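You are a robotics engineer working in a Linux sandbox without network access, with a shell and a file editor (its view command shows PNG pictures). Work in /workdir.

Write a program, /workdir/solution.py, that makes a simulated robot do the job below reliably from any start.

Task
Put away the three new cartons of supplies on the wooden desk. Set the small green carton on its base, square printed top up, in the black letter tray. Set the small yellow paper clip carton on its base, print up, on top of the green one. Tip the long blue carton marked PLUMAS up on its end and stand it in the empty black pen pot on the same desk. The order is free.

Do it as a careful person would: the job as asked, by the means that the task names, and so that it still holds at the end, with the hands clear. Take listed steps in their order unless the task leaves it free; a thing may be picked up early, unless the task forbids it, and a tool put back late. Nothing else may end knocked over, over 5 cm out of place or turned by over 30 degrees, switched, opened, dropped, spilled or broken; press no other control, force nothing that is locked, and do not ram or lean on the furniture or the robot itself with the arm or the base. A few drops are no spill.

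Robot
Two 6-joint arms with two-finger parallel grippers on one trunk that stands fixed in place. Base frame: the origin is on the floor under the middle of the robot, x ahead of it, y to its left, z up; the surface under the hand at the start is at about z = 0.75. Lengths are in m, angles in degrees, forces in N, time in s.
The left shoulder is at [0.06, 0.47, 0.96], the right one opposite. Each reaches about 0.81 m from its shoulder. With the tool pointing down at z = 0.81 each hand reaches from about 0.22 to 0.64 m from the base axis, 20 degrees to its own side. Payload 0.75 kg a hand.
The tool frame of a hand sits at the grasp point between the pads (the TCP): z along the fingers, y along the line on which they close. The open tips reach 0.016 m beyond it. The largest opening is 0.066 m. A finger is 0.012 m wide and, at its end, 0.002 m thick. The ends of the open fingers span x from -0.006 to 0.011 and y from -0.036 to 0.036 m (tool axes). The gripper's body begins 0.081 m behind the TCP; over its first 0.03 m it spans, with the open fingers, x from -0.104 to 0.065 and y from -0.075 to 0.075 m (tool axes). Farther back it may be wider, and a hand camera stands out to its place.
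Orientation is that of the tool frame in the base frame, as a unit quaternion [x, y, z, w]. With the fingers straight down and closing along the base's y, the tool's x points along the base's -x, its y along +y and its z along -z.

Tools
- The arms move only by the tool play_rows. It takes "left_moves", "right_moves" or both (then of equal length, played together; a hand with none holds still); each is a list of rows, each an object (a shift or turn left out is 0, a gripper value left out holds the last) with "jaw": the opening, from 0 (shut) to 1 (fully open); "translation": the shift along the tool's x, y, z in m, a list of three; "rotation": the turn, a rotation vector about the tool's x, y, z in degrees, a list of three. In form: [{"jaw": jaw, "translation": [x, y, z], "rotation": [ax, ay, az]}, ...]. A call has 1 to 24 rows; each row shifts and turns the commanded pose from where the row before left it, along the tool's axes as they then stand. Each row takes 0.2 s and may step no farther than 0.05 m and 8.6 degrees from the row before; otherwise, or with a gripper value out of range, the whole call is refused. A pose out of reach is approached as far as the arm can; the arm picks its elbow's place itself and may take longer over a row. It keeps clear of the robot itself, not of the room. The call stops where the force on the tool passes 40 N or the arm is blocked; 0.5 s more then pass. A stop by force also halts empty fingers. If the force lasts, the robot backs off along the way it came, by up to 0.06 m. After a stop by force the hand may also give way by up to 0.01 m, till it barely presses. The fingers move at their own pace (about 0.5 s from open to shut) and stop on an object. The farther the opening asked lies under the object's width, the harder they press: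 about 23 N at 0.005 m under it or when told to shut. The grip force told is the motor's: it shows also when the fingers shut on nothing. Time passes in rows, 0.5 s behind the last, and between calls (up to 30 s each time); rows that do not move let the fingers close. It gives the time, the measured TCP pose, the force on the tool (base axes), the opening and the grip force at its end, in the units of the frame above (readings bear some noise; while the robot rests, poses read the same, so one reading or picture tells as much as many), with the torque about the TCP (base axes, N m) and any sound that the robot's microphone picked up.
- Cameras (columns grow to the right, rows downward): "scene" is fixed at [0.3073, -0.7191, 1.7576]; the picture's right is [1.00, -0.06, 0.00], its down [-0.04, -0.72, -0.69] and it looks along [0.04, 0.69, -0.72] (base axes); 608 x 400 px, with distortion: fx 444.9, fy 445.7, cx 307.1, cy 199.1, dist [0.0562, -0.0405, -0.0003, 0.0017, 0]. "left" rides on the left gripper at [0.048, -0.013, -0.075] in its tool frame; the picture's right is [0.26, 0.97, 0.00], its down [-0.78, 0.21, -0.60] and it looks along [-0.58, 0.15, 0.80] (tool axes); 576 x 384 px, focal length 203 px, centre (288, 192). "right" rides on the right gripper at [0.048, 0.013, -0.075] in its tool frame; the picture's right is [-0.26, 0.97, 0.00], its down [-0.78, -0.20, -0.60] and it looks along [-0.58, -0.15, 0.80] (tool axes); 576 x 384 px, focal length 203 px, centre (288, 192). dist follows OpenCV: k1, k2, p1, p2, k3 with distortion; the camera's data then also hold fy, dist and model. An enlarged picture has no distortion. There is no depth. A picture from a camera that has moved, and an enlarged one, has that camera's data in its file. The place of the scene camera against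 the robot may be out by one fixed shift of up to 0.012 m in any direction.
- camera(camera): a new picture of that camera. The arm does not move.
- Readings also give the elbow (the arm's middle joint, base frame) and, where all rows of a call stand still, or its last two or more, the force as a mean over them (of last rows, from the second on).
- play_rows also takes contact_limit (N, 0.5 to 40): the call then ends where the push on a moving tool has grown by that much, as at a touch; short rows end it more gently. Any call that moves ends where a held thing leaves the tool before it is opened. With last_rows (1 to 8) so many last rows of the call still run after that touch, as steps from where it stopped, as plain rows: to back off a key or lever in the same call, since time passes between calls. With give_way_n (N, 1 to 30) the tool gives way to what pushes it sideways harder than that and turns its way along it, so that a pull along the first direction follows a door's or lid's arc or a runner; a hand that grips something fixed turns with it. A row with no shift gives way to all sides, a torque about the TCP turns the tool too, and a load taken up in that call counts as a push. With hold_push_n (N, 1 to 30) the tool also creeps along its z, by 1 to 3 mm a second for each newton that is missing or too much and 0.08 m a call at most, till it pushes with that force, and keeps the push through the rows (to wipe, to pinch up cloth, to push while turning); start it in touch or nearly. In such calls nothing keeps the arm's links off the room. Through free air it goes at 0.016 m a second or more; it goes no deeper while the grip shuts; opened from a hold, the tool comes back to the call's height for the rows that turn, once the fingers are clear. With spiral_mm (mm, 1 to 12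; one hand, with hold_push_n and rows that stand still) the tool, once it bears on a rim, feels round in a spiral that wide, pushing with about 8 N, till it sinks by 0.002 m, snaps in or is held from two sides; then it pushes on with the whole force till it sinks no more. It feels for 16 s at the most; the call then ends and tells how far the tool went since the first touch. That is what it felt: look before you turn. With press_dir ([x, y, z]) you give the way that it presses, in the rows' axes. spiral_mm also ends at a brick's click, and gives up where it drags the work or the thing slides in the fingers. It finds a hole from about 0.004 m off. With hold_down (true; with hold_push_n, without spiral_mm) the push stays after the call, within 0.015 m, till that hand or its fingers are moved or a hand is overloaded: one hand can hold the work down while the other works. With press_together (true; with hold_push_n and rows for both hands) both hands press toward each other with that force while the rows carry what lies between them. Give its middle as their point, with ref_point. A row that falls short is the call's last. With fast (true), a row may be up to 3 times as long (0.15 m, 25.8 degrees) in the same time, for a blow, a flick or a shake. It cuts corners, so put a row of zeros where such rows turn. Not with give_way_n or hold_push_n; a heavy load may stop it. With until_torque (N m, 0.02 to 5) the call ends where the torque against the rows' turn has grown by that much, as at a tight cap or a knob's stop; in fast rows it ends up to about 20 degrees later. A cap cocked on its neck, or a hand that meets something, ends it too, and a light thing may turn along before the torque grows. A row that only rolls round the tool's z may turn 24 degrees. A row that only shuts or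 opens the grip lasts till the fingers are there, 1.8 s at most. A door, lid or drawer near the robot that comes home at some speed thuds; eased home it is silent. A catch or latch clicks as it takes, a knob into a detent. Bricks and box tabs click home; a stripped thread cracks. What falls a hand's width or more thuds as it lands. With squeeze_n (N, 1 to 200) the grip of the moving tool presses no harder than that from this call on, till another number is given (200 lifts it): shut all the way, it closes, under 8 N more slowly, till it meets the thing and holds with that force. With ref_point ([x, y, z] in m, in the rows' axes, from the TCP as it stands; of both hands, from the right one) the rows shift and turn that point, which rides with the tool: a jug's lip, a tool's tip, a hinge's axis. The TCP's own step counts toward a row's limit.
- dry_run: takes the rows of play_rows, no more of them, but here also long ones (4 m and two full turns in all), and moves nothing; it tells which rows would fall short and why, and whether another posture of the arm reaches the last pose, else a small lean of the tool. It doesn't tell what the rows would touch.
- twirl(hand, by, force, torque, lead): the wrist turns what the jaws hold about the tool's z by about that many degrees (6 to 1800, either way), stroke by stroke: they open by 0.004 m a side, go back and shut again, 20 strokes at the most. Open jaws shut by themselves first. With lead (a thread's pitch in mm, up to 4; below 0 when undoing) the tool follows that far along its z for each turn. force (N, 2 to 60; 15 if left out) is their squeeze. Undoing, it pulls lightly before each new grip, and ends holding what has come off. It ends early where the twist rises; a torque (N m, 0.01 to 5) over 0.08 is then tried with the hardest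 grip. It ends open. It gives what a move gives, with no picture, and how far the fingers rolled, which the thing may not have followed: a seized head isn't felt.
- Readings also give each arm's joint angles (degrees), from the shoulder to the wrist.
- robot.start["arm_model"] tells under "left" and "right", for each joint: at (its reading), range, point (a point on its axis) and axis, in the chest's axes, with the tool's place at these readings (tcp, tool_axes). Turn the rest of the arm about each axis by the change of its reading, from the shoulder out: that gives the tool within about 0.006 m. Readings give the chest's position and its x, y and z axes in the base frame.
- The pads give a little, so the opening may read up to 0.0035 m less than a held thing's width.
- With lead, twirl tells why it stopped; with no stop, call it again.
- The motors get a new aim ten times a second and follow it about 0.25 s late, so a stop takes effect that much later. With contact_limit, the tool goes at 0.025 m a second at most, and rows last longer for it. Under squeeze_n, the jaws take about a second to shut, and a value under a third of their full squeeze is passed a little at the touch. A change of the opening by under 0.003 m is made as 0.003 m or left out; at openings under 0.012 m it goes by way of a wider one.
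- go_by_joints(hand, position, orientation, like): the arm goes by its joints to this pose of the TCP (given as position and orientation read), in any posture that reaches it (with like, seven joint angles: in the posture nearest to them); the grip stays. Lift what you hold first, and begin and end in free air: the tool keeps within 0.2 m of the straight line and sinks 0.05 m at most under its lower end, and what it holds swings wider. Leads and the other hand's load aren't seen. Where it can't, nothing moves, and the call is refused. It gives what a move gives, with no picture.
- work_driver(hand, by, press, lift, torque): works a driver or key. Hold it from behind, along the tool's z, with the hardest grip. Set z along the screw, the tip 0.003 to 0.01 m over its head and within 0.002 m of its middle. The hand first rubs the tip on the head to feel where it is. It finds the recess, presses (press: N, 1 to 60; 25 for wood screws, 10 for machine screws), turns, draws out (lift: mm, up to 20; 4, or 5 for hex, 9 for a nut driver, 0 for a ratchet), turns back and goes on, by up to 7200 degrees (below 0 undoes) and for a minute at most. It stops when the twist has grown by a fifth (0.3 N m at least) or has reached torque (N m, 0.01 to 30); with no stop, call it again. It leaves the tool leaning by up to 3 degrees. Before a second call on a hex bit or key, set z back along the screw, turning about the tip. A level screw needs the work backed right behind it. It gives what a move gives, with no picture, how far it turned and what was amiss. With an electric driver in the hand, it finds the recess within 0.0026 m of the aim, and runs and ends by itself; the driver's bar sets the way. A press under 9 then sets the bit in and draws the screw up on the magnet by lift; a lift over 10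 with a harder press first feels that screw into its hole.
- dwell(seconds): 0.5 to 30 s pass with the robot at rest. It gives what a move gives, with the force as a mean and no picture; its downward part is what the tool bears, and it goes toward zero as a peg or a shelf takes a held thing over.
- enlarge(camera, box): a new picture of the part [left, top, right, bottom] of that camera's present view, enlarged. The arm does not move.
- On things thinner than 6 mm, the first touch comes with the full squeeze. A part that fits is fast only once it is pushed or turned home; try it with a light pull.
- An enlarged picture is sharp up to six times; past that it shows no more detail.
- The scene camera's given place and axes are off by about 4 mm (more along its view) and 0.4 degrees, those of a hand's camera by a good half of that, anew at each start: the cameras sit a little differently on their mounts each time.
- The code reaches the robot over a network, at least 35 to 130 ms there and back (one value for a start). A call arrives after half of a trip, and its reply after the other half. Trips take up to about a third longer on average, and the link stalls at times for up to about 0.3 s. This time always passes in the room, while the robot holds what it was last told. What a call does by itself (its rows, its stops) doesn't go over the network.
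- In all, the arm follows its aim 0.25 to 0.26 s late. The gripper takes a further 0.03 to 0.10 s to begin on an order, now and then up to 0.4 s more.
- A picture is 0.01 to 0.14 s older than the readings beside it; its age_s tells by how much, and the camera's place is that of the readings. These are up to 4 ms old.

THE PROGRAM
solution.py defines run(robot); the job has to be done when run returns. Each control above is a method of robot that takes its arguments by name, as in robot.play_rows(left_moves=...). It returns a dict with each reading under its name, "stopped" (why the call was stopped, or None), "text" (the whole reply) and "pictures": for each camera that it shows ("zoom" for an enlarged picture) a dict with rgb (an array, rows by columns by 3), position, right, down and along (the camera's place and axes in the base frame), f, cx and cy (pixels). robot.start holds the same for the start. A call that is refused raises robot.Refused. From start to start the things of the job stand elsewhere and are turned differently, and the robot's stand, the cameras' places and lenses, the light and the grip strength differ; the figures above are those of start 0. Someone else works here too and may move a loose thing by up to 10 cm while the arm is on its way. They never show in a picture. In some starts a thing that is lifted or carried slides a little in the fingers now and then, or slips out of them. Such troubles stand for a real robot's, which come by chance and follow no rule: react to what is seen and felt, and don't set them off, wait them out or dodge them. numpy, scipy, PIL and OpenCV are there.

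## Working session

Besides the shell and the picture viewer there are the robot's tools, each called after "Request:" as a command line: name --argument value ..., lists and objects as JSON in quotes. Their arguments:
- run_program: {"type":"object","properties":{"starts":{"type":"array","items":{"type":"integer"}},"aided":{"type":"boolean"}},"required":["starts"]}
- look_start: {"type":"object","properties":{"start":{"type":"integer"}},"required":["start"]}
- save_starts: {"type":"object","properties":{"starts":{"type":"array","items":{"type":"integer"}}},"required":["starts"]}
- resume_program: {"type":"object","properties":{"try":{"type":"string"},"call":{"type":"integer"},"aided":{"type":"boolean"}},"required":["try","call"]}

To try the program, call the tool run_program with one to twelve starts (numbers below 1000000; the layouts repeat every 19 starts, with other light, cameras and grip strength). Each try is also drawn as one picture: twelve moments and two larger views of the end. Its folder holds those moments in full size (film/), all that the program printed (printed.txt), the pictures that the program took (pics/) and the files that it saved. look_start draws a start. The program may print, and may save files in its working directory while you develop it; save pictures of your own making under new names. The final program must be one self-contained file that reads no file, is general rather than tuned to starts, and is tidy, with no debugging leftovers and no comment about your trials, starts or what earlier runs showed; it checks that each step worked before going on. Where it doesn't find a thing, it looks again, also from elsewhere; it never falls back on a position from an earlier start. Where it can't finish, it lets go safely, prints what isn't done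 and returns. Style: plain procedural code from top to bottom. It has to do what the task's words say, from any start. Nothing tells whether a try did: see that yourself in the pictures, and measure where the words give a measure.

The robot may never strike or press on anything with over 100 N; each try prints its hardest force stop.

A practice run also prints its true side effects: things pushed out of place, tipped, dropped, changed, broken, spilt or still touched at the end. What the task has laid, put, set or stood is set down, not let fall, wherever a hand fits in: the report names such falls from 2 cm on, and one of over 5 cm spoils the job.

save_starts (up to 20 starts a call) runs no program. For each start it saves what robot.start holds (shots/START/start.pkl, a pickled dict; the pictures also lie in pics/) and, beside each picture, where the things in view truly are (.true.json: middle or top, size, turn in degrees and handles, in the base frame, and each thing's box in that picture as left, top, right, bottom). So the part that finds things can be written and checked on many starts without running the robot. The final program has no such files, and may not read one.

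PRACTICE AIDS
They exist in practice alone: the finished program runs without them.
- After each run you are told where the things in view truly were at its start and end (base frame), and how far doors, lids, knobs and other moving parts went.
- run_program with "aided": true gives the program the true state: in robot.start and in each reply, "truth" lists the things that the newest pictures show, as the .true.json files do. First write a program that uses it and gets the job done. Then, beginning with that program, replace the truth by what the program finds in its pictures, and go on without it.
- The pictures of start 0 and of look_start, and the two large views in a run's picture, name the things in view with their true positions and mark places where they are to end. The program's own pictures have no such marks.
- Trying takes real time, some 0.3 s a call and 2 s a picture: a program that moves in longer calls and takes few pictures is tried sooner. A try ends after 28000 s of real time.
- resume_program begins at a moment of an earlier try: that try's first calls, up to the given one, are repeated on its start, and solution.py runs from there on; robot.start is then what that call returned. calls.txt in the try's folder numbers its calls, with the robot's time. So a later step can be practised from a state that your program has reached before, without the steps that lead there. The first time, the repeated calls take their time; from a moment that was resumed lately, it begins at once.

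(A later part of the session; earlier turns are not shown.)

```bash
cd /workdir/dev && cat p4_room.py p5_move.py
```

```text
# ---------------------------------------------------------------- keeping clear of things

def box_distance(points, pose, size):
    beyond = abs((points - pose[:3, 3]) @ pose[:3, :3]) - size / 2
    return np.linalg.norm(np.maximum(beyond, 0), axis=-1) + np.minimum(beyond.max(-1), 0)


def post_distance(points, middle, radius, top):
    out, up = np.linalg.norm(points[..., :2] - middle[:2], axis=-1) - radius, points[..., 2] - top
    return np.hypot(np.maximum(out, 0), np.maximum(up, 0)) + np.minimum(np.maximum(out, up), 0)


def outside_tray(points):
    """How far points lie outside the tray's walls, seen from above; negative inside them."""
    tray = known["poses"]["tray"]
    return (abs((points - tray[:3, 3]) @ tray[:3, :2]) - TRAY[:2] / 2).max(-1)


def distance_to(name, points):
    pose = known["poses"][name]
    if name == "tray":
        return np.hypot(outside_tray(points), np.maximum(points[..., 2] - DESK - TRAY[2], 0))
    if name == "monitor":
        return box_distance(points, pose, PANEL + 2 * PANEL_MIDDLE)
    if name == "pot":
        return post_distance(points, pose[:3, 3], POT_RADIUS, DESK + POT_HEIGHT)
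    return box_distance(points, pose, SIZE[name])


def signed_distance(mask):
    """How far each cell of the grid lies inside a mask; negative outside it."""
    return CELL * (ndimage.distance_transform_edt(mask) - ndimage.distance_transform_edt(~mask))


def map_desk(views):
    """Map the bare wood that several views agree on, and the outline round it and the robot. Walls lie beyond that."""
    cells, votes = desk_cells(CELL, DESK), dict.fromkeys(known["lens"], 0)
    for view in views:
        wood, dark = wood_and_dark(view)
        votes[view["camera"]] += sample((2.0 * wood + 0.5 * dark - 1) * view["open"], project(view, cells))
    wood = np.clip(votes["scene"], -1.2, 1.2) + sum(votes[hand] * (1 if known["sightings"][hand] else 0.5)
                                                    for hand in SIDE) > 1.3
    wood = ndimage.binary_opening(wood, iterations=2)
    parts = ndimage.label(ndimage.binary_dilation(wood, iterations=2))[0]
    wood &= np.isin(parts, parts[(outside_plate(cells) < 0.2) & (cells[..., 0] > 0)])
    from_things = np.min([outside_plate(cells)] + [distance_to(name, cells) for name in known["poses"]], 0)
    outline = np.uint8(wood | (from_things < 0.005))
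    cv2.fillConvexPoly(outline, cv2.convexHull(cv2.findNonZero(outline)), 1)
    known["desk"] = signed_distance((outline > 0) | (from_shoulders(cells) < 0.37))
    known["bare"] = signed_distance(wood)


def map_room():
    """Map the desk, and the distance to the low things on it, which look dark from every side."""
    views = [placed(view) for view in known["views"]]
    map_desk(views)
    heights = GRID_START[2] - DESK + CELL * np.arange(GRID_SHAPE[2])
    cells = desk_cells(CELL, DESK)[:, :, None] + np.outer(heights, [0, 0, 1])
    over = (known["desk"] > 0) & (outside_plate(cells[:, :, 0]) > 0.03)
    for name in {"tray", "pot"} & set(known["poses"]):
        over &= (outside_tray(cells[:, :, 0]) if name == "tray" else distance_to(name, cells[:, :, 0])) > 0.045
    columns, empty, shown = cells[over], False, dict.fromkeys(known["lens"], 0)
    for view in views:
        dark = cv2.morphologyEx(np.uint8(wood_and_dark(view)[1]), cv2.MORPH_OPEN, disc(1))
        room = np.minimum(*[cv2.distanceTransform(mask, cv2.DIST_L2, 3) * gain / view["f"]
                            for mask, gain in ((1 - dark * view["open"], 1), (view["open"], 3))])
        seen = sample(np.dstack([room, view["open"]]), project(view, columns))
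        doubt = 0.012 if view["camera"] == "scene" else 0.025 if known["sightings"][view["camera"]] else 0.06
        empty |= seen[..., 0] > doubt + 0.005 / np.linalg.norm(columns - view["eye"][:3, 3], axis=2)
        shown[view["camera"]] += seen[..., 1] > 0.5
    solid = np.zeros(GRID_SHAPE, bool)
    solid[over] = ~empty & (np.minimum(shown["scene"], 1) + shown["left"] + shown["right"] > 1) & (heights < 0.11)
    parts = ndimage.label(ndimage.binary_opening(solid, np.ones((2, 2, 1))))[0]
    known["room"] = -signed_distance((parts > 0) & np.isin(parts, parts[..., 0]))


def short_of(value, wanted):
    """A cost that is 0 from the wanted value upward and 1 at zero."""
    return np.maximum(1 - value / wanted, 0) ** 2


def crowding(hand, joints, handled=None, load=np.zeros((0, 3))):
    """A cost for how close the arm, and points that it carries, come to things other than the one handled."""
    balls, tool = arm_balls(hand, joints)
    points = np.concatenate([load @ tool[:, :3, :3].swapaxes(1, 2) + tool[:, None, :3, 3], balls], 1)
    radii, leeway = (np.pad(sizes, (len(load), 0)) for sizes in (BALL_RADII - BALL_LEEWAY, BALL_LEEWAY))
    other = "left" if hand == "right" else "right"
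    gaps = [points[..., 2] - DESK, box_distance(points, known["stand"] @ shift(PLATE_MIDDLE), PLATE_SIZE),
            KDTree(arm_balls(other, posture(other))[0]).query(points, distance_upper_bound=0.15)[0] - 0.06]
    gaps += [distance_to(name, points) for name in known["poses"] if name != handled]
    gaps += [inside_desk(points) - leeway] + [np.linalg.norm(points - bump, axis=-1) - 0.03 for bump in known["bumps"]]
    gaps = np.min(gaps, 0)
    for shoulder in SHOULDER.values():
        gaps[:, :-7] = np.minimum(gaps[:, :-7], post_distance(points[:, :-7], shoulder, 0.075, 0.99))
    body = np.nonzero((HAND_BALLS[:, 2] < -0.08) & (HAND_BALLS[:, 2] > -0.12))[0]
    folded = np.linalg.norm(balls[:, body, None] - balls[:, None, -14:], axis=-1).min(2) - BALL_RADII[body] - 0.035
    room = ndimage.map_coordinates(known["room"], np.moveaxis((points - GRID_START) / CELL, -1, 0), order=1,
                                   mode="nearest")
    # Shelves and fittings may hang on the walls, so away from the shoulders the arm stays low and off the desk's edge.
    above = points[..., 2] - DESK
    hanging = np.maximum(np.minimum(0.44 - above, np.maximum(inside_desk(points) - 0.05, 0.2 - above)),
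                         0.4 - from_shoulders(points))
    return (50 * short_of((gaps - radii).min(1), 0.025) + 30 * short_of(folded.min(1), 0.015)
            + 12 * short_of((room - radii).min(1), 0.025) ** 0.5 + 6 * short_of((hanging - radii).min(1), 0.025) ** 0.5)


def strain(joints):
    """A cost for postures near the ends of the joints' ranges, nearly straight or with the wrist over the shoulder."""
    out = UPPER_ARM * np.sin(joints[..., 1] + ELBOW_BEND) + FOREARM * np.sin(joints[..., 1] + joints[..., 2])
    return (60 * short_of(np.minimum(joints - LOWEST, HIGHEST - joints), np.radians(12)).sum(-1)
            + 30 * short_of(joints[..., 2] - ELBOW_BEND, np.radians(50)) + 40 * short_of(out, 0.13))


def best_postures(hand, passes, handled=None, load=np.zeros((0, 3))):
    """For each run of tool poses, the cost of passing through them and the posture at the first."""
    joints = postures_for(hand, passes).swapaxes(1, 2)
    costs = (strain(joints) + 15 * short_of(abs(joints[..., 4]), np.radians(28)) + (joints[..., 3] / 1.8) ** 4
             + 3 * (1 + passes[:, None, :, 2, 2]))
    costs = np.nan_to_num(costs + 3 * np.maximum(np.ptp(joints, axis=2).max(-1, keepdims=True) - 0.7, 0), nan=1e6)
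    hopeful = costs.max(2) < TOO_COSTLY
    if hopeful.any():
        costs[hopeful] += crowding(hand, joints[hopeful].reshape(-1, 6), handled, load).reshape(hopeful.sum(), -1)
    totals = (costs.max(2) + costs.mean(2)) / 2
    return totals.min(1), joints[np.arange(len(passes)), totals.argmin(1), 0]


# ---------------------------------------------------------------- moving

def note(hand, reply):
    """Keep a move's readings; a move that was stopped is trouble."""
    known["reading"] = reply
    if reply["stopped"]:
        known["aim"][hand] = read_joints(hand, reply)
        known["aim_unsure"].add(hand)
        raise Trouble(f"the {hand} arm was stopped: {reply['stopped']}")


def load_of(hand):
    """Points on the carton in this hand, in the tool's frame."""
    if hand not in known["held"]:
        return np.zeros((0, 3))
    name, in_tool = known["held"][hand]
    return apply(in_tool, np.vstack([CORNERS, CORNERS * [0.33, 1, 1]]) * SIZE[name])


def nearest_postures(hand, poses):
    """The postures along a run of tool poses, going on from the arm's present one."""
    path = [posture(hand)]
    for both in postures_for(hand, np.array(poses)):
        both = path[-1] + (both - path[-1] + np.pi) % (2 * np.pi) - np.pi
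        path.append(both[np.argmin(abs(both - path[-1]).sum(1))])
    if np.isnan(path).any():
        raise Trouble(f"the {hand} arm does not reach that far")
    return np.array(path[1:])


def aim_for(hand, joints, rising):
    """What to ask of the soft joints so that they come to rest at a posture, by the way that each is moving."""
    up, down = np.array([0.22, -0.15, 0.25, 0.28, 0.28, 0.28]), np.array([-0.22, 0.42, -0.83, -0.28, -0.28, -0.28])
    down[1] -= 1.59 * np.sin(joints[1] + ELBOW_BEND) + 2.38 * np.sin(joints[1] + joints[2])
    lead = np.radians(np.where(rising, up, np.minimum(down, up - 0.4))) + known["lag"][hand][rising * 1, np.arange(6)]
    return joints - known["offsets"][hand] + lead


def follow(robot, hand, path, learn=True):
    """Play rows that take the arm through some postures, and learn by how much each joint misses the last."""
    rising, moved = np.diff(path, axis=0) > 0, np.ptp(path, axis=0) > 0.0007
    rows, aim = [], known["aim"][hand]
    for joints, way in zip(path, np.vstack([rising[:1], rising])):
        last, aim = aim, np.where(moved, aim_for(hand, joints, way), aim)
        distance, angle = apart(*arm_frames(hand, np.array([last, aim]))[2])
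        poses = arm_frames(hand, np.linspace(last, aim, int(max(distance / 0.047, angle / 0.14)) + 2))[2]
        rows += [{"translation": change[:3, 3].tolist(),
                  "rotation": Rotation.from_matrix(change[:3, :3]).as_rotvec(degrees=True).tolist()}
                 for change in np.linalg.inv(poses[:-1]) @ poses[1:]]
    for first in range(0, len(rows), 24):
        note(hand, robot.play_rows(**{hand + "_moves": rows[first:first + 24]}))
    known["aim"][hand] = aim
    if learn:
        miss = np.clip(path[-1] - nearest_postures(hand, [tool_pose(hand)])[0], -0.008, 0.008)
        known["lag"][hand][rising[-1] * 1, np.arange(6)] += 0.7 * miss * moved
        known["lag"][hand] = np.clip(known["lag"][hand], -0.015, 0.015)


def eased(count):
    """Shares of a way from 0 to 1 that start and end slowly."""
    shares = np.linspace(0, 1, count + 1)
    return shares - np.sin(2 * np.pi * shares) / 12 - np.sin(4 * np.pi * shares) / 60


def glide(robot, hand, target, step=0.015, learn=True):
    """Move the tool along a straight line, by a step each row."""
    start = tool_pose(hand)
    rotation, offset = rotation_between(start, target), target[:3, 3] - start[:3, 3]
    count = int(max(np.linalg.norm(offset) / step, np.linalg.norm(rotation) / 0.06)) + 1
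    poses = [nudged(start, share * rotation, share * offset) for share in eased(count)]
    follow(robot, hand, nearest_postures(hand, poses), learn)


def jump(robot, hand, joints):
    """Let the robot find its own way to a posture. After that its aim is known for sure."""
    aim = aim_for(hand, joints, joints > posture(hand))
    pose = arm_frames(hand, aim)[2]
    note(hand, robot.go_by_joints(hand=hand, position=pose[:3, 3].tolist(),
                                  orientation=Rotation.from_matrix(pose[:3, :3]).as_quat().tolist(),
                                  like=np.degrees(np.insert(aim, 2, 0)).tolist()))
    known["aim"][hand] = aim
    known["aim_unsure"].discard(hand)


def swing(robot, hand, start, end):
    """Turn all joints evenly from one posture to another."""
    poses = arm_frames(hand, np.linspace(start, end, 9))[2]
    rows = 8 * np.max([np.divide(apart(*pair), [0.032, 0.1]) for pair in zip(poses, poses[1:])])
    rows = max(rows, abs(end - start).max() / 0.1)
    stops = np.linspace(start, end, int(rows / 19) + 2)
    for first, last in zip(stops, stops[1:]):
        follow(robot, hand, first + eased(int(rows / (len(stops) - 1)) + 3)[:, None] * (last - first))
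        if abs(posture(hand) - last).max() > 0.15:
            jump(robot, hand, last)


def back_off(robot, hand, first, last):
    """After a stop on the way between two postures, remember where the hand was heading and go back."""
    here, ahead = arm_balls(hand, posture(hand) + np.outer([0, 0.02], last - first))[0][:, :len(HAND_BALLS)]
    way = (ahead - here).mean(0) / np.linalg.norm((ahead - here).mean(0))
    foremost = np.argmax(here @ way + HAND_BALLS[:, 3])
    known["bumps"].append(here[foremost] + way * (HAND_BALLS[foremost, 3] + 0.02))
    swing(robot, hand, posture(hand), first)


def travel(robot, hand, end):
    """Go to a posture by the joints, with a detour where the direct way comes close to something."""
    start, random = posture(hand), np.random.default_rng(0)
    detours = random.normal(size=(300, 6)) * np.linspace(0, 1, 300)[:, None] * np.radians([20, 25, 25, 20, 30, 40])
    vias, shares = (start + end) / 2 + detours, np.linspace(0, 1, 16)[:, None, None]
    paths = np.concatenate([start + shares * (vias - start), vias + shares[1:] * (end - vias)])
    costs = crowding(hand, paths.reshape(-1, 6), load=load_of(hand)).reshape(len(paths), -1) + strain(paths)
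    lengths = np.linalg.norm(np.diff(paths, axis=0), axis=2)
    costs = ((costs[1:] + costs[:-1]) * lengths).sum(0) + costs.max(0)
    best = np.argmin(costs + 6 * np.linalg.norm(detours, axis=1) + detours.any(1))
    stops = [start, vias[best], end] if best else [start, end]
    for first, last in zip(stops, stops[1:]):
        try:
            swing(robot, hand, first, last)
        except Trouble:
            if hand not in known["held"] or holds(hand):
                back_off(robot, hand, first, last)
            raise
    if hand in known["aim_unsure"]:
        jump(robot, hand, end)


def travel_to_best(robot, hand, passes, costs=0, handled=None):
    """Go to the first pose of whichever run of tool poses costs least."""
    own, postures = best_postures(hand, np.array(passes), handled, np.zeros((0, 3)) if handled else load_of(hand))
    best = np.argmin(own + costs)
    if own[best] > TOO_COSTLY:
        raise Trouble(f"the {hand} arm has no room to go there")
    travel(robot, hand, postures[best])


def lookout_pose(hand, heading, tilt):
    heading = np.radians(heading * SIDE[hand])
    return shift(SHOULDER[hand] + turn(2, heading)[:3, :3] @ [0.22, 0, 0.2]) @ pointing_down(heading, np.radians(tilt))


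def set_jaw(robot, hand, jaw, squeeze):
    note(hand, robot.play_rows(**{hand + "_moves": [{"jaw": jaw}, {}]}, squeeze_n=squeeze))


def holds(hand):
    """Whether the hand should hold a carton, and its fingers stand as far apart as that is wide."""
    if hand not in known["held"]:
        return False
    name, in_tool = known["held"][hand]
    return -0.007 < known["reading"][hand + "_width"] - SIZE[name][np.argmax(abs(in_tool[1, :3]))] < 0.004


def lower_till_touch(robot, hand, target, depth, patience=2):
    """Go down past a pose in small steps till so many of them gain nothing. False if that is not within a depth."""
    heights = []
    for below in np.arange(-0.004, depth + 0.003 * patience, 0.003):
        glide(robot, hand, lifted(target, -below), step=0.005, learn=False)
        heights.append(tool_pose(hand)[2, 3])
        if len(heights) > patience and heights[-1 - patience] - heights[-1] < 0.002:
            return True
    return False
```

```bash
cd /workdir/dev && cat p6_look.py p7_plan.py
```

```text
# ---------------------------------------------------------------- looking

def surface_at(point):
    return FLOOR if "tray" in known["poses"] and outside_tray(point) < 0 else DESK


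def spot(robot, view, name):
    """Look closely at each likely place of a carton or the pot in a fresh view. Gives its pose or None."""
    for point in (pot_spots(view) if name == "pot" else colour_spots(view, name))[:3]:
        if name == "pot":
            pose = fit_pot(take_close_up(robot, view["camera"], point + [0, 0, POT_HEIGHT], 0.08), point, 0.02)
        else:
            close_up = take_close_up(robot, view["camera"], point, SIZE[name][0] / 2 + 0.05)
            pose = search_carton(close_up, name, point, surface_at(point))
        if pose is not None:
            return pose
    return None


def look_out(robot, lookout):
    """Bring both hands to a lookout, where there is room. Gives what the three cameras then see."""
    for hand in SIDE:
        if best_postures(hand, lookout_pose(hand, *lookout)[None, None])[0] < TOO_COSTLY / 3:
            travel_to_best(robot, hand, [[lookout_pose(hand, *lookout)]])
    views = [take_view(robot, camera) for camera in ("scene", "left", "right")]
    known["views"] += views
    return views


def survey(robot):
    """Get to know the room, the hands' cameras and where the things of the job are."""
    for lookout in LOOKOUTS[1:3]:
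        look_out(robot, lookout)
    for hand in SIDE:
        calibrate_mount(hand, views_of(hand))
    look_around(robot, ["tray", "monitor", "pot", *SIZE])


def look_around(robot, names):
    """Look from one lookout after another till these things are found."""
    poses = known["poses"]
    for lookout in LOOKOUTS:
        if all(name in poses for name in names):
            break
        views = look_out(robot, lookout)
        map_room()
        for name in [name for name in names if name not in poses]:
            if name in ("tray", "monitor"):
                found = [search_outline([placed(view) for view in known["views"][-9:]], name)]
            else:
                found = (spot(robot, view, name) for view in views)
            if (pose := next((pose for pose in found if pose is not None), None)) is not None:
                poses[name] = pose
        map_room()
    missing = [name for name in names if name not in poses]
    if missing:
        raise Trouble(f"not found by any camera: {', '.join(missing)}")


def look_at(robot, hand, points, bearings, distance, costs=0):
    """Bring the tool, in one of some bearings, to where its camera sees points past the fingers and their load."""
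    view = past_load(view_from(hand, known["lens"][hand]))
    clear = cv2.erode(view["open"], disc(18), borderValue=0)
    spots = np.mgrid[-0.24:0.05:0.03, -0.15:0.16:0.03, 0.02:0.28:0.03].reshape(3, -1).T
    poses = (shift(points.mean(0)) @ np.array(bearings)[:, None] @ shift(-spots)).reshape(-1, 4, 4)
    in_tool = (points - poses[:, None, :3, 3]) @ poses[:, :3, :3]
    seen = sample(clear, project(dict(view, eye=known["mount"][hand]), in_tool)).mean(1)
    eyes = poses @ known["mount"][hand]
    sight = points.mean(0) - eyes[:, :3, 3]
    away = np.linalg.norm(sight, axis=1)
    costs = (np.repeat(np.broadcast_to(costs, len(bearings)), len(spots)) + 40 * (1 - seen)
             + ((away - distance) / 0.04) ** 2 + 40 * short_of(-sight[:, 2] / away, 0.85)
             + 8 * (1 - (sight * eyes[:, :3, 2]).sum(1) / away) + 20 * short_of(poses[:, 2, 3] - DESK - 0.08, 0.05))
    chosen = np.argsort(costs)[:600]
    travel_to_best(robot, hand, poses[chosen, None], costs[chosen])


def sight_carton(robot, hand, name, calibrate=False):
    """Measure a carton that the hand's camera is facing. Gives how far it lies from where it was thought to be."""
    view, before = past_pot(past_load(take_view(robot, hand))), known["poses"].pop(name)
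    pose = refind_carton(view, name, before)
    if pose is None:
        pose = spot(robot, view, name)
    if pose is None:
        pose, calibrate = spot(robot, past_load(take_view(robot, "scene")), name), False
        if pose is None:
            raise Trouble(f"the {name} carton is not where it was")
        known["poses"][name] = pose
        return np.inf
    if calibrate:
        in_tool = np.linalg.inv(tool_pose(hand)) @ pose
        known["sightings"][hand].append((name, known["reading"], in_tool))
        known["views"].append(view)
        calibrate_joints(hand)
        pose = tool_pose(hand) @ in_tool
    known["poses"][name] = pose
    distance, angle = apart(before, pose)
    return distance + 0.05 * angle


def look_at_carton(robot, hand, name, side=0, tilt=0):
    """Turn the hand's camera on a carton, as nearly from a given side and tilt, in degrees, as there is room for."""
    pose = known["poses"][name]
    choices = np.array(list(itertools.product((-50, -25, 0, 25, 50), (-30, -15, 0, 15, 30))))
    bearings = pointing_down(heading_from(hand, pose[:3, 3]) + np.radians(side + choices[:, 0]),
                             np.radians(tilt + choices[:, 1]))
    look_at(robot, hand, apply(pose, CORNERS * SIZE[name]), bearings, 0.21, ((choices / [20, 12]) ** 2).sum(1))


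def study(robot, hand, name):
    """Calibrate an arm by looking at a carton from three sides."""
    for side, tilt in ((0, 20), (45, -5), (-45, -5)):
        look_at_carton(robot, hand, name, side, tilt)
        sight_carton(robot, hand, name, calibrate=True)
    if name == "green":
        from_afar, from_hand = (fit_outline(views_of(camera), "tray", known["poses"]["tray"], 0.045)[0]
                                for camera in ("scene", hand))
        known["scene_shift"] += (from_hand - from_afar)[:3, 3]
        known["poses"]["tray"] = from_hand
    if "monitor" in known["poses"]:
        known["poses"]["monitor"] = fit_outline(views_of(hand), "monitor", known["poses"]["monitor"], 0.03)[0]
    map_room()


def sight_load(robot, hand):
    """Measure how the carton sits in the fingers. Gives the view and how far the carton has slid."""
    name, before = known["held"][hand]
    if not holds(hand):
        raise Trouble(f"the {name} carton is not in the fingers")
    view, tool = take_view(robot, hand), tool_pose(hand)
    pose = best_fit(view, name, [tool @ before])
    if pose is None:
        guesses = []
        for swung in tool @ shift(PAD) @ turn(1, np.radians(np.arange(-72, 73, 12))) @ shift(-PAD) @ before:
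            face = max(FACES, key=lambda face: facing(view, name, face, swung))
            sunk = [lifted(swung, -drop) for drop in (0, 0.008, 0.016, 0.024)]
            guesses += [swung] + match_face(view, name, face, sunk, 0.015)[:1]
        pose = best_fit(view, name, guesses)
    if pose is None:
        raise Trouble(f"the {name} carton cannot be made out in the fingers")
    known["held"][hand] = name, np.linalg.inv(tool) @ pose
    distance, angle = apart(tool @ before, pose)
    return past_load(view), distance + 0.07 * angle


def sight_destination(robot, hand, name):
    """With a carton in the hand, measure the green carton or the pot from beside where the hand will come down."""
    place = known["poses"][DESTINATION[name]]
    bearing = frame(plan_set_down(hand, name, goals_for(name))[:3, :3])
    leans = np.array([0, -15, 15, -30, 30, -45, 45])
    bearings, costs = bearing @ turn(1, np.radians(leans)), (leans / 15) ** 2
    if name == "yellow":
        look_at(robot, hand, apply(place, face_grid("green", FACES[0], 0.015).reshape(-1, 3)), bearings, 0.19, costs)
        return sight_carton(robot, hand, "green")
    rim = apply(place, turn(2, np.arange(16) * np.pi / 8)[:, :3, :3] @ [POT_RADIUS, 0, POT_HEIGHT])
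    look_at(robot, hand, rim, bearings, 0.22, costs)
    view = past_load(take_close_up(robot, hand, rim.mean(0), 0.1))
    pose = fit_pot(view, known["poses"].pop("pot")[:3, 3], 0.045)
    if pose is not None:
        known["poses"]["pot"] = pose
        return apart(place, pose)[0]
    for camera in (hand, "scene"):
        if (pose := spot(robot, past_load(take_view(robot, camera)), "pot")) is not None:
            known["poses"]["pot"] = pose
            return np.inf
    raise Trouble("the pen pot is not where it was")


# ---------------------------------------------------------------- planning

def levelled(name):
    """A carton's pose, set level if it is nearly so."""
    pose = known["poses"][name]
    flat = frame(resting(name, pose)[:3, :3], pose[:3, 3])
    return flat if apart(pose, flat)[1] < 0.07 else pose


def grasps_for(name):
    """Poses of the tool in the carton's frame from which it can be taken as it lies, and a cost for each."""
    pose, grasps, costs = known["poses"][name], [], []
    axis = np.argmax(abs(pose[2, :3]))
    down = -np.sign(pose[2, axis]) * np.eye(3)[axis]
    for across in np.vstack([np.eye(3), -np.eye(3)]):
        if across[axis] or abs(across) @ SIZE[name] > OPENING - 0.005:
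            continue
        for along, tilt, lean in itertools.product((-0.042, 0, 0.042) if name == "blue" else (0,),
                                                   np.radians(range(-56, 57, 8)),
                                                   np.radians((0,) if name == "green" else (0, -10, 10))):
            deeper = np.clip(SIZE[name][axis] / 2 - 0.0105 - 0.003 * abs(tilt), 0, 0.007) - 0.02 * abs(lean)
            grasp = (frame(np.column_stack([np.cross(across, down), across, down]), [along, 0, 0] + deeper * down)
                     @ turn(0, lean) @ turn(1, tilt) @ shift(-PAD))
            eye = (grasp @ known["mount"]["right"])[:3, 3] + down * SIZE[name] / 2 - [along, 0, 0]
            grasps.append(grasp)
            costs.append(12 * short_of(-eye @ down / np.linalg.norm(eye), 0.6) + 57 * abs(lean))
    return np.array(grasps), np.array(costs)


def goals_for(name):
    """Poses in which a carton is put away, and a cost for each."""
    place, angles = known["poses"][DESTINATION[name]], np.radians(np.arange(0, 360, 15))
    if name == "green":
        spots = np.mgrid[-0.05:0.06:0.025, -0.08:0.09:0.04, 0:1].reshape(3, -1).T
        goals = lifted(place, FLOOR - DESK + SIZE[name][2] / 2) @ shift(spots)[:, None] @ turn(2, angles)
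        return goals.reshape(-1, 4, 4), np.repeat(((spots / [0.03, 0.05, 1]) ** 2).sum(1), len(angles))
    if name == "yellow":
        goals = lifted(levelled("green"), (SIZE["green"][2] + SIZE[name][2]) / 2) @ turn(2, angles)
        return goals, 3 * abs(np.sin(2 * angles))
    on_end = turn(2, angles)[:, None] @ turn(1, np.radians([90, -90]))
    return (lifted(place, FLOOR - DESK + SIZE[name][0] / 2) @ on_end).reshape(-1, 4, 4), np.zeros(2 * len(angles))


def spare_goals(name, pose):
    """Poses on bare desk from which a carton is easily taken again, and a cost for each."""
    cells = desk_cells(CELL, DESK)[::3, ::3]
    room = np.min([known["bare"][::3, ::3]] + [distance_to(other, cells) for other in known["poses"] if other != name], 0)
    place = known["poses"].get(DESTINATION[name], pose)[:3, 3]
    shoulder = min(SHOULDER.values(), key=lambda shoulder: np.linalg.norm(shoulder - place))
    costs = (200 * short_of(room, SIZE[name][0] / 2 + 0.03) + 5 * np.linalg.norm(cells - pose[:3, 3], axis=2)
             + 25 * abs(np.linalg.norm((cells - shoulder)[..., :2], axis=2) - 0.42)).ravel()
    chosen, yaws = np.argsort(costs)[:6], turn(2, np.radians(np.arange(0, 360, 30)))
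    # A carton that cannot be turned print up in one go gets there by way of standing on its end.
    stances = [(np.eye(4), 0), (frame(resting(name, pose)[:3, :3]), 60)]
    if name != "blue":
        stances += [(turn(1, np.pi / 2), 20), (turn(1, -np.pi / 2), 20)]
    goals = [shift(cells.reshape(-1, 3)[chosen])[:, None] @ yaws @ resting(name, stance, 0) for stance, _ in stances]
    return np.reshape(goals, (-1, 4, 4)), np.repeat([costs[chosen] + extra for _, extra in stances], len(yaws))


def way_down(name, goals, grasp):
    """For each pose of a carton, the tool's poses at carrying height over it and down at it."""
    heights = np.maximum(CARRY_HEIGHT - goals[:, 2, 3] + abs(goals[:, 2, :3]) @ SIZE[name] / 2, 0.04)
    return np.stack([shift(np.outer(heights, [0, 0, 1])) @ goals @ grasp, goals @ grasp], 1)


def way_in(hand, name, grasp):
    """The tool's poses in front of a carton, lifted with it, and at it."""
    above, at = way_down(name, levelled(name)[None], grasp)[0]
    return [at @ shift([0, 0, -0.085]), shift((SHOULDER[hand] - at[:3, 3]) * [0.035, 0.035, 0]) @ above, at]


def plan_move(name, goals, goal_costs):
    """The cheapest hand and grasp to bring a carton to one of some poses, after their cost."""
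    grasps, grasp_costs = grasps_for(name)
    best = (np.inf, None, None)
    for hand in SIDE:
        pick_costs, postures = best_postures(hand, np.array([way_in(hand, name, grasp) for grasp in grasps]), name)
        for i in np.argsort(pick_costs + grasp_costs):
            if pick_costs[i] + grasp_costs[i] > min(best[0], TOO_COSTLY):
                break
            costs, ends = best_postures(hand, way_down(name, goals, grasps[i]), name)
            cost = pick_costs[i] + grasp_costs[i] + np.nanmin(
                np.r_[costs + goal_costs + 0.4 * abs(ends - postures[i]).sum(1), np.inf])
            if cost < best[0]:
                best = (cost, hand, grasps[i])
    return best


def plan_pick_up(name):
    """The hand and grasp for a carton, and whether they take it all the way or only to a better place on the desk."""
    cost, hand, grasp = plan_move(name, *goals_for(name))
    if cost > TOO_COSTLY / 2 and (cost > TOO_COSTLY or name not in known["shifted"]):
        spare_cost, spare_hand, spare_grasp = plan_move(name, *spare_goals(name, known["poses"][name]))
        if spare_cost < min(cost - 30, 1.5 * TOO_COSTLY):
            return spare_hand, spare_grasp, False
    if cost > 1.5 * TOO_COSTLY:
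        raise Trouble(f"neither hand can move the {name} carton safely")
    return hand, grasp, True


def plan_set_down(hand, name, choices):
    """The tool's pose that puts the carton in the hand into the best of some poses."""
    passes = way_down(name, choices[0], np.linalg.inv(known["held"][hand][1]))
    costs, postures = best_postures(hand, passes, name)
    best = np.argmin(costs + choices[1] + 0.8 * np.nan_to_num(abs(postures - posture(hand))).sum(1))
    if costs[best] > TOO_COSTLY:
        raise Trouble(f"the {name} carton cannot be set down there as it is held")
    return passes[best, 1]
```

```bash
cd /workdir/dev && cat p8_job.py; cat t17.py tr.sh wrap.py ed.py off.py
```

```text
# ---------------------------------------------------------------- the job

def close_in(robot, hand, name, grasp):
    """Bring the open fingers down beside a carton, looking at each step. False if it has been moved meanwhile."""
    upright = abs((levelled(name) @ grasp)[2, 2])
    entry = (abs(levelled(name)[2, :3]) @ SIZE[name] / 2 + 0.008) / upright
    clearance = (OPENING - abs(grasp[:3, 1]) @ SIZE[name]) / 2
    back = entry + 0.016
    for _ in range(10):
        glide(robot, hand, levelled(name) @ grasp @ shift([0, 0, -back]), step=0.01)
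        if sight_carton(robot, hand, name) > 0.015:
            glide(robot, hand, tool_pose(hand) @ shift([0, 0, back - 0.085]))
            return False
        miss = np.linalg.inv(levelled(name) @ grasp) @ tool_pose(hand)
        if abs(miss[1, 3]) > clearance - 0.0015 and back > 0:
            back = back - 0.004 if back > entry + 0.005 else entry + 0.016
        elif back > 0:
            back = entry - 0.006 if back > entry else 0
        elif np.linalg.norm(miss[:3, 3]) < 0.006:
            return True
    raise Trouble(f"the fingers do not get round the {name} carton")


def pick_up(robot, name):
    """Take a carton and lift it. Gives the hand, and whether the grasp suits the carton's destination."""
    for _ in range(6):
        hand, grasp, direct = plan_pick_up(name)
        if len(known["sightings"][hand]) < 3:
            study(robot, hand, name)
            continue
        travel_to_best(robot, hand, [way_in(hand, name, grasp)], handled=name)
        if sight_carton(robot, hand, name, calibrate=True) < 0.03 and close_in(robot, hand, name, grasp):
            above = way_in(hand, name, grasp)[1]
            known["held"][hand] = name, np.linalg.inv(tool_pose(hand)) @ known["poses"].pop(name)
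            known["placed_by"].pop(name, None)
            set_jaw(robot, hand, 0, SQUEEZE[name])
            sight_load(robot, hand)
            glide(robot, hand, above)
            sight_load(robot, hand)
            return hand, direct
    raise Trouble(f"the {name} carton does not stay where it is seen")


def carry_over(robot, hand, name, choices):
    """Carry the carton to above the best of some poses. Gives that pose, and the view from there."""
    for _ in range(3):
        in_tool = known["held"][hand][1]
        goal = plan_set_down(hand, name, choices) @ in_tool
        travel_to_best(robot, hand, way_down(name, goal[None], np.linalg.inv(in_tool)), handled=name)
        view, slid = sight_load(robot, hand)
        if slid < 0.008:
            return goal, view
    raise Trouble(f"the {name} carton keeps sliding in the fingers")


def carry_to_destination(robot, hand, name):
    """Carry the carton to above its destination as that now stands. Gives the pose in which to set it down."""
    for _ in range(5):
        if name != "green" and sight_destination(robot, hand, name) > 0.04:
            continue
        goal, view = carry_over(robot, hand, name, goals_for(name))
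        if name != "green":
            return goal
        before = known["poses"]["tray"]
        known["poses"]["tray"] = fit_outline([view, past_load(take_view(robot, "scene"))], "tray", before, 0.12)[0]
        if apart(before, known["poses"]["tray"])[0] < 0.015:
            return goal
    raise Trouble(f"the place for the {name} carton does not stay where it is seen")


def release(robot, hand):
    """Open the fingers and draw them back and up."""
    set_jaw(robot, hand, 1, min(SQUEEZE.values()))
    if hand in known["held"]:
        name, in_tool = known["held"].pop(hand)
        known["poses"][name] = tool_pose(hand) @ in_tool
    if tool_pose(hand)[2, 3] < CARRY_HEIGHT + 0.05:
        glide(robot, hand, lifted(tool_pose(hand) @ shift([0, 0, -0.06]), 0.045), step=0.012)


def set_down(robot, hand, name, goal):
    """Lower the carton into a pose till it bears, and let go. If it bears too early or not at all, lift it again."""
    for height in (POT_HEIGHT + 0.006, POT_HEIGHT - 0.024, 0.02) if name == "blue" else (0.02,):
        target = lifted(goal, height) @ np.linalg.inv(known["held"][hand][1])
        glide(robot, hand, target, step=0.01)
        if tool_pose(hand)[2, 3] > target[2, 3] + 0.011:
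            break
        if name != "blue" or height > 0.05 or abs(goal[2, 0]) < 0.9:
            sight_load(robot, hand)
    else:
        if lower_till_touch(robot, hand, goal @ np.linalg.inv(known["held"][hand][1]), 0.016):
            release(robot, hand)
            return
    lift_clear(robot, hand)


def is_put_away(name):
    """Whether a carton has been set down and, as last seen, stands as the task asks."""
    if name not in known["placed_by"] or name not in known["poses"] or DESTINATION[name] not in known["poses"]:
        return False
    pose, place = known["poses"][name], known["poses"][DESTINATION[name]]
    aside, above = np.linalg.norm((pose - place)[:2, 3]), pose[2, 3] - FLOOR
    if name == "green":
        return pose[2, 2] > 0.99 and outside_tray(pose[:3, 3]) < -0.03 and abs(above - SIZE[name][2] / 2) < 0.012
    if name == "yellow":
        return pose[2, 2] > 0.99 and aside < 0.014 and abs(above - SIZE["green"][2] - SIZE[name][2] / 2) < 0.012
    return abs(pose[2, 0]) > 0.93 and aside < 0.03 and abs(above - SIZE[name][0] / 2) < 0.015


def move_carton(robot, name):
    """Take a carton to its place, or else to where it is easier to take."""
    hand, direct = pick_up(robot, name)
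    if not direct:
        known["shifted"].add(name)
        set_aside(robot, hand)
        return
    for _ in range(3):
        set_down(robot, hand, name, carry_to_destination(robot, hand, name))
        if hand not in known["held"]:
            known["placed_by"][name] = hand
            sight_carton(robot, hand, name)
            break
    if not is_put_away(name):
        raise Trouble(f"the {name} carton does not stand as it should")


def put_away(robot, name):
    """Have several goes at a carton."""
    for _ in range(5):
        look_around(robot, [name, DESTINATION[name]])
        if is_put_away(name) or (name == "yellow" and not is_put_away("green")):
            return
        attempt(move_carton, robot, name)
        free_hands(robot)


def set_aside(robot, hand):
    """Set the carton in the hand down on bare desk."""
    name, in_tool = known["held"][hand]
    goal = carry_over(robot, hand, name, spare_goals(name, tool_pose(hand) @ in_tool))[0]
    set_down(robot, hand, name, goal)


def set_aside_by_feel(robot, hand):
    """Set the carton in the hand down on bare desk without seeing it."""
    name, in_tool = known["held"][hand]
    target = plan_set_down(hand, name, spare_goals(name, tool_pose(hand) @ in_tool))
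    travel_to_best(robot, hand, way_down(name, (target @ in_tool)[None], np.linalg.inv(in_tool)), handled=name)
    glide(robot, hand, lifted(target, 0.05))
    let_go(robot, hand)


def let_go(robot, hand):
    """Lower what is held, right where it is, till it bears, and let go."""
    lower_till_touch(robot, hand, tool_pose(hand), tool_pose(hand)[2, 3] - DESK)
    release(robot, hand)


def lift_clear(robot, hand):
    name, in_tool = known["held"][hand]
    glide(robot, hand, way_down(name, (tool_pose(hand) @ in_tool)[None], np.linalg.inv(in_tool))[0, 0])


def attempt(step, robot, *arguments):
    """Do a step, and print why if it does not work."""
    try:
        step(robot, *arguments)
    except (Trouble, robot.Refused) as trouble:
        print(f"Trouble: {trouble}.")


def free_hands(robot):
    """Set down whatever is still held and bring both hands, open, up out of the way."""
    for hand in SIDE:
        for step in (lift_clear, set_aside, lift_clear, set_aside_by_feel, let_go):
            if holds(hand):
                attempt(step, robot, hand)
        known["held"].pop(hand, None)
        if tool_pose(hand)[2, 3] < CARRY_HEIGHT - 0.03 or known["reading"][hand + "_width"] < OPENING - 0.003:
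            attempt(release, robot, hand)
        rest = lookout_pose(hand, *LOOKOUTS[0])
        if apart(tool_pose(hand), rest)[0] > 0.04:
            attempt(travel_to_best, robot, hand, [[rest]])


def inspect(robot, name):
    """Look once more at a carton that has been put away."""
    look_at_carton(robot, known["placed_by"][name], name)
    sight_carton(robot, known["placed_by"][name], name)


def begin(robot):
    start, chest = robot.start, np.array(robot.start["chest axes"]).T
    known.update(reading=start, lens=start["pictures"], poses={}, held={}, placed_by={}, shifted=set(),
                 stand=frame(chest, start["chest position"] - chest @ [0, 0, SHOULDER["left"][2]]),
                 room=np.ones(GRID_SHAPE), desk=np.ones(GRID_SHAPE[:2]), bumps=[], scene_shift=np.zeros(3),
                 mount={}, offsets={}, sightings={}, lag={}, aim={}, aim_unsure=set(SIDE))
    for hand in SIDE:
        known["mount"][hand] = np.linalg.inv(read_pose(hand, start)) @ eye_of(start["pictures"][hand])
        known["offsets"][hand], known["lag"][hand] = np.zeros(6), np.zeros((2, 6))
        known["aim"][hand], known["sightings"][hand] = read_joints(hand, start), []
    known["views"] = [view_from(camera, picture) for camera, picture in start["pictures"].items()]


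def run(robot):
    begin(robot)
    attempt(survey, robot)
    for _ in range(3):
        for name in SIZE:
            attempt(put_away, robot, name)
            free_hands(robot)
        for name in list(known["placed_by"])[:-1]:
            if name != "green" and is_put_away(name):
                attempt(inspect, robot, name)
                free_hands(robot)
        if all(is_put_away(name) for name in SIZE):
            return
    for name in SIZE:
        if not is_put_away(name):
            print(f"Not done: the {name} carton is not put away.")

from off import *
import sys
of=S.fit_outline; sc=[]
def f(v,n,a,b):
    r=of(v,n,a,b)
    if len(v)==1: sc.append(round(float(r[1]),2))
    return r
S.fit_outline=f
for d in sorted(glob.glob(f'../runs/{sys.argv[1]}/trace.txt')):
    run=d.split('/')[2]; L=load(run); V=calib(run,L); off=dict(known['offsets']); sg=known['sightings']; known['sightings']={h:[] for h in SIDE}
    for h in SIDE: known['offsets'][h]=np.zeros(6)
    known['views']+=[full(v) for i,n,v in V if n=='camera'][:9]; map_room(); T=V[-1][2]['truth']; o=run[9:]
    e=lambda p,t:'-' if p is None else str(p[:2,3].round(2)) if t is None else f"{((p[:2,3]-t['centre'][:2])*1000).round()} {(np.degrees(np.arctan2(p[1,0],p[0,0]))-t['yaw']+45)%90-45:.0f}"
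    for n,tn in (('tray','letter tray'),('monitor','print computer')):
        sc.clear(); t0=time.time(); p=search_outline(known['views'][-9:],n); o+=f" | {n} {e(p,T.get(tn))} {sorted(sc)[-3:]} {time.time()-t0:.1f}s"
    known['offsets']=off
    if p is not None: o+=' cal '+e(of(views_of('left'),'monitor',p,.03)[0],T.get(tn))+' r '+e(of(views_of('right'),'monitor',p,.03)[0],T.get(tn))
    print(o)
#!/bin/bash
# brief trace of runs
for d in /workdir/runs/$1; do echo "== $d"; python3 - $d <<'PY'
import sys,re
for l in open(sys.argv[1]+'/trace.txt'):
    l=l.rstrip(); k=False
    if re.search('TROUBLE|STOP|REFUSED|plan_move|search_tray|fit_tray|sight_destination|Error|File',l): k=True
    if 'put_away TROUBLE' in l: k=False
    m=re.search(r'sight_carton.* moved (\S+) lk (\S+)',l)
    if m and (float(m[1])>(45 if 'off' in l else 6) or float(m[2])<.88): k=True
    m=re.search(r'slid (\S+) lk (\S+)',l)
    if m and (float(m[1])>5 or float(m[2])<.88): k=True
    m=re.search(r'travel.* miss (\[.*?\])',l)
    if m and max(map(abs,eval(m[1])))>1.3: k=True
    m=re.search(r'glide miss\(tool\) (\[.*?\])',l)
    if m and max(map(abs,eval(m[1])))>6.5: k=True
    if re.search(r'spot \w+ \w+ - ',l): k=True
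    if k: print(l[:140].replace('.0,',',').replace('.0]',']').replace(', ',','))
PY
done


# ======================= development wrapper (not part of the final program)
import pickle as _pickle, time as _time, traceback as _tb
_NAME={'green':'eyelet box','yellow':'paper clip box','blue':'pen box','tray':'letter tray','pot':'pen pot','monitor':'print computer'}
_LOG=[]; _TR={}; _OUT=[]
def _say(*a): _OUT.append(f"[{len(_LOG)-1} {known['reading']['t']:.0f}s] "+' '.join(str(x) for x in a))
def _r(a,k=1,d=1): return np.round(np.asarray(a,float)*k,d).tolist()
def _strip(r):
    r=dict(r); r['pictures']={k:dict(p,rgb=cv2.imencode('.png',p['rgb'],[cv2.IMWRITE_PNG_COMPRESSION,1])[1]) for k,p in (r.get('pictures') or {}).items()}; return r
class _Rec:
    def __init__(s,robot):
        s.r=robot; s.start=robot.start; s.Refused=robot.Refused; _LOG.append(('start',{},_strip(robot.start)))
        for t in robot.start.get('truth') or []: _TR[t['name']]=t
    def __getattr__(s,n):
        def f(**k):
            try: r=getattr(s.r,n)(**k)
            except s.Refused as e: _LOG.append((n,k,str(e))); _say('REFUSED',n,e); raise
            _LOG.append((n,k,_strip(r)))
            for t in r.get('truth') or []: _TR[t['name']]=t
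            if r.get('stopped'): _say('STOP',n,r['stopped'])
            return r
        return f
def _err(n,pose):
    t=_TR.get(_NAME[n])
    if t is None or pose is None: return ''
    return f"err {_r(pose[:3,3]-t['centre'],1000,0)} yaw {(np.degrees(np.arctan2(pose[1,0],pose[0,0]))-t['yaw']+180)%360-180:.1f}"
def _hook(name,after):
    f=globals()[name]
    def g(*a,**k):
        t0=_time.process_time()
        try: r=f(*a,**k)
        except Trouble as e: _say(name,'TROUBLE',e); raise
        try: m=after(r,*a,**k)
        except Exception as e: m='hook '+repr(e)
        dt=_time.process_time()-t0
        if m is not None: _say(name,m,f'({dt:.1f}s)' if dt>1 else '')
        return r
    globals()[name]=g
def _tilt(T): return round(float(np.degrees(np.arccos(np.clip(abs(T[2,:3]).max(),-1,1)))),1)
_LK=[0]; _B=[0]
def _fc(r,v,n,p,s):
    if s[-1]==.001: _B[0]=max(_B[0],round(float(r[1]),2))
def _bf(r,*a): _LK[0]=_B[0]; _B[0]=0
def _rc(r,*a): _LK[0]=round(float(r.max()),2)
_hook('fit_carton',_fc); _hook('best_fit',_bf); _hook('rim_contrast',_rc)
_hook('spot',lambda r,robot,view,n:f"{view['camera']} {n} {'-' if r is None else _r(r[:3,3],1,3)} {_err(n,r)} lk {_LK[0]}")
_hook('search_outline',lambda r,v,n:f"{n} {None if r is None else _r(r[:3,3],1,3)} {_err(n,r)}")
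_hook('fit_outline',lambda r,v,n,near,reach:f"{n} {r[1]:.2f} moved {apart(near,r[0])[0]*1000:.0f} {_err(n,r[0])}" if reach>.05 or (n=='monitor' and 1<len(v)<9) else None)
_hook('sight_carton',lambda r,robot,h,n,calibrate=False:f"{h} {n} moved {r*1000:.1f} lk {_LK[0]} tilt {_tilt(known['poses'][n])} z {known['poses'][n][2,3]:.4f} {_err(n,known['poses'][n])}"+(f" off {_r(np.degrees(known['offsets'][h]))}" if calibrate else ''))
_hook('sight_load',lambda r,robot,h:f"slid {r[1]*1000:.1f} lk {_LK[0]} w {known['reading'][h+'_width']*1000:.1f} F {known['reading'][h+'_grip_force']} pad {_r(apply(np.linalg.inv(known['held'][h][1]),PAD),1000)} tilt {_tilt(tool_pose(h)@known['held'][h][1])} {_err(known['held'][h][0],tool_pose(h)@known['held'][h][1])}")
_hook('sight_destination',lambda r,robot,h,n:f"moved {r*1000:.1f} {_err(DESTINATION[n],known['poses'][DESTINATION[n]])}")
_hook('glide',lambda r,robot,h,T,**k:f"miss(tool) {_r((np.linalg.inv(T)@tool_pose(h))[:3,3],1000)} dz {(tool_pose(h)-T)[2,3]*1000:.1f} ang {np.degrees(apart(T,tool_pose(h))[1]):.1f} F {_r(known['reading'][h+'_contact_force'],1,0)}")
_hook('travel',lambda r,robot,h,q:f"{h} {_r(np.degrees(q),1,0)} miss {_r(np.degrees(posture(h)-q))} at {_r(tool_pose(h)[:3,3],1,2)}")
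_hook('plan_move',lambda r,n,*a:f"{n} cost {r[0]:.1f} {r[1]} "+('' if r[2] is None else f"z {_r(r[2][:3,2],1,2)} x {_r(r[2][:3,0],1,2)}"))
_hook('lower_till_touch',lambda r,robot,h,T,d:f"{r} at {(tool_pose(h)-T)[2,3]*1000:.1f}")
_hook('map_room',lambda r:'')
_hook('put_away',lambda r,robot,n:f'{n} {r}')
_run=run
def run(robot,save=True):
    try: _run(_Rec(robot))
    except Exception: print(_tb.format_exc()[-700:]); _OUT.append(_tb.format_exc())
    if save:
        _pickle.dump(_LOG,open('log.pkl','wb')); open('trace.txt','w').write('\n'.join(_OUT)+'\n')
import re
def sub(f,a,b):
    s=open(f).read(); assert s.count(a)==1,(f,a,s.count(a)); open(f,'w').write(s.replace(a,b))
def fn(f,name,new):
    "replace a whole top-level function"
    s=open(f).read(); m=re.search(r'^def '+name+r'\(.*?(?=^def |^# ---|\Z)',s,re.S|re.M); assert m,name
    tail='\n\n' if m.end()==len(s) else '\n\n\n'
    open(f,'w').write(s[:m.start()]+(new.strip('\n')+tail if new.strip() else '')+s[m.end():])
import common as C, sol as S, numpy as np, cv2, pickle, glob, json, time, types
from sol import *
NAME={'green':'eyelet box','yellow':'paper clip box','blue':'pen box','tray':'letter tray','pot':'pen pot'}
np.set_printoptions(precision=3,suppress=True,linewidth=170)
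def init(st): begin(types.SimpleNamespace(start=st))
def mk(p,cam,reading):
    v=placed(dict(p,camera=cam,reading=reading)); v['open']=unblocked(v); return v
def tpose(t):
    T=shift(t['centre'])@turn(2,np.radians(t['yaw']))
    if t['name'] in ('letter tray','pen pot'): T[2,3]=DESK
    return T
def drawbox(im,v,T,size,col=(255,0,0)):
    uv=project(v,apply(T,CORNERS*size))
    for i in range(8):
        for j in range(i):
            if abs(CORNERS[i]-CORNERS[j]).sum()==1: cv2.line(im,np.round(uv[i]).astype(int).tolist(),np.round(uv[j]).astype(int).tolist(),col,1)
def drawpot(im,v,c,col=(255,0,0)):
    a=np.linspace(0,6.283,40)
    for z in (0,POT_HEIGHT): cv2.polylines(im,[np.round(project(v,np.c_[c[0]+.04*np.cos(a),c[1]+.04*np.sin(a),0*a+DESK+z])).astype(np.int32)],True,col,1)
def load(run):
    L=pickle.load(open(glob.glob(f'/workdir/runs/{run}/log.pkl')[-1],'rb'))
    for n,k,r in L:
        if isinstance(r,dict):
            for p in r['pictures'].values(): p['rgb']=cv2.imdecode(p['rgb'],1)
    return L
class Done(BaseException): pass
class Fake:
    class Refused(Exception): pass
    def __init__(s,L,upto=10**9): s.L=L; s.i=0; s.start=L[0][2]; s.upto=upto
    def __getattr__(s,n):
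        def f(**k):
            s.i+=1
            if s.i>=min(len(s.L),s.upto+1): raise Done()
            m,kk,r=s.L[s.i]
            if m!=n: print('diverged at',s.i,m,n); raise Done()
            if isinstance(r,str): raise s.Refused(r)
            return r
        return f
def replay(L,upto):
    try: S.run(Fake(L,upto))
    except Done: pass
def views(L):
    "all pictures of a log as (index, kind, view)"
    rd=L[0][2]; out=[]
    for i,(n,k,r) in enumerate(L):
        if isinstance(r,str) or i==0: continue
        if n in('camera','enlarge'): out.append((i,n,dict(list(r['pictures'].values())[0],camera=k['camera'],reading=rd,truth={t['name']:t for t in r.get('truth') or []})))
        else: rd=r
    return out
def full(v): v=placed(v); v['open']=unblocked(v); return v
def roompic():
    solid=known['room']<0; top=np.where(solid.any(2),solid.shape[2]-np.argmax(solid[...,::-1],2),0)
    ims=[]
    for k in (2,10,18,26,34):
        im=np.dstack([solid[...,k]*255,(known['bare']>0)*120,0*top]).astype(np.uint8)
        for n,p in list(known['poses'].items())+[(h,shift(SHOULDER[h])) for h in SIDE]:
            c=np.round((p[:2,3]-GRID_START[:2])/CELL).astype(int); cv2.circle(im,(int(c[1]),int(c[0])),2,(0,200,255),-1)
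        ims.append(cv2.resize(im[::-1,::-1],None,fx=2,fy=2,interpolation=0))
    return ims
import re
def calib(run,L,upto=10**9):
    "restore calibration from the log without replaying"
    init(L[0][2]); V=views(L)
    for h in SIDE: calibrate_mount(h,[full(v) for i,n,v in V if n=='camera' and v['camera']==h][:3])
    for l in open(glob.glob(f'/workdir/runs/{run}/trace.txt')[-1]):
        m=re.match(r'\[(\d+) .* sight_carton (\w+) .* off (\[.*?\])',l)
        if m and int(m[1])<=upto: known['offsets'][m[2]]=np.radians(eval(m[3])); known['sightings'][m[2]].append(int(m[1]))
    T={t['name']:t for t in L[0][2].get('truth') or []}
    for i,n,v in V: T={**T,**v['truth']}; v['truth']=T
    return V
```

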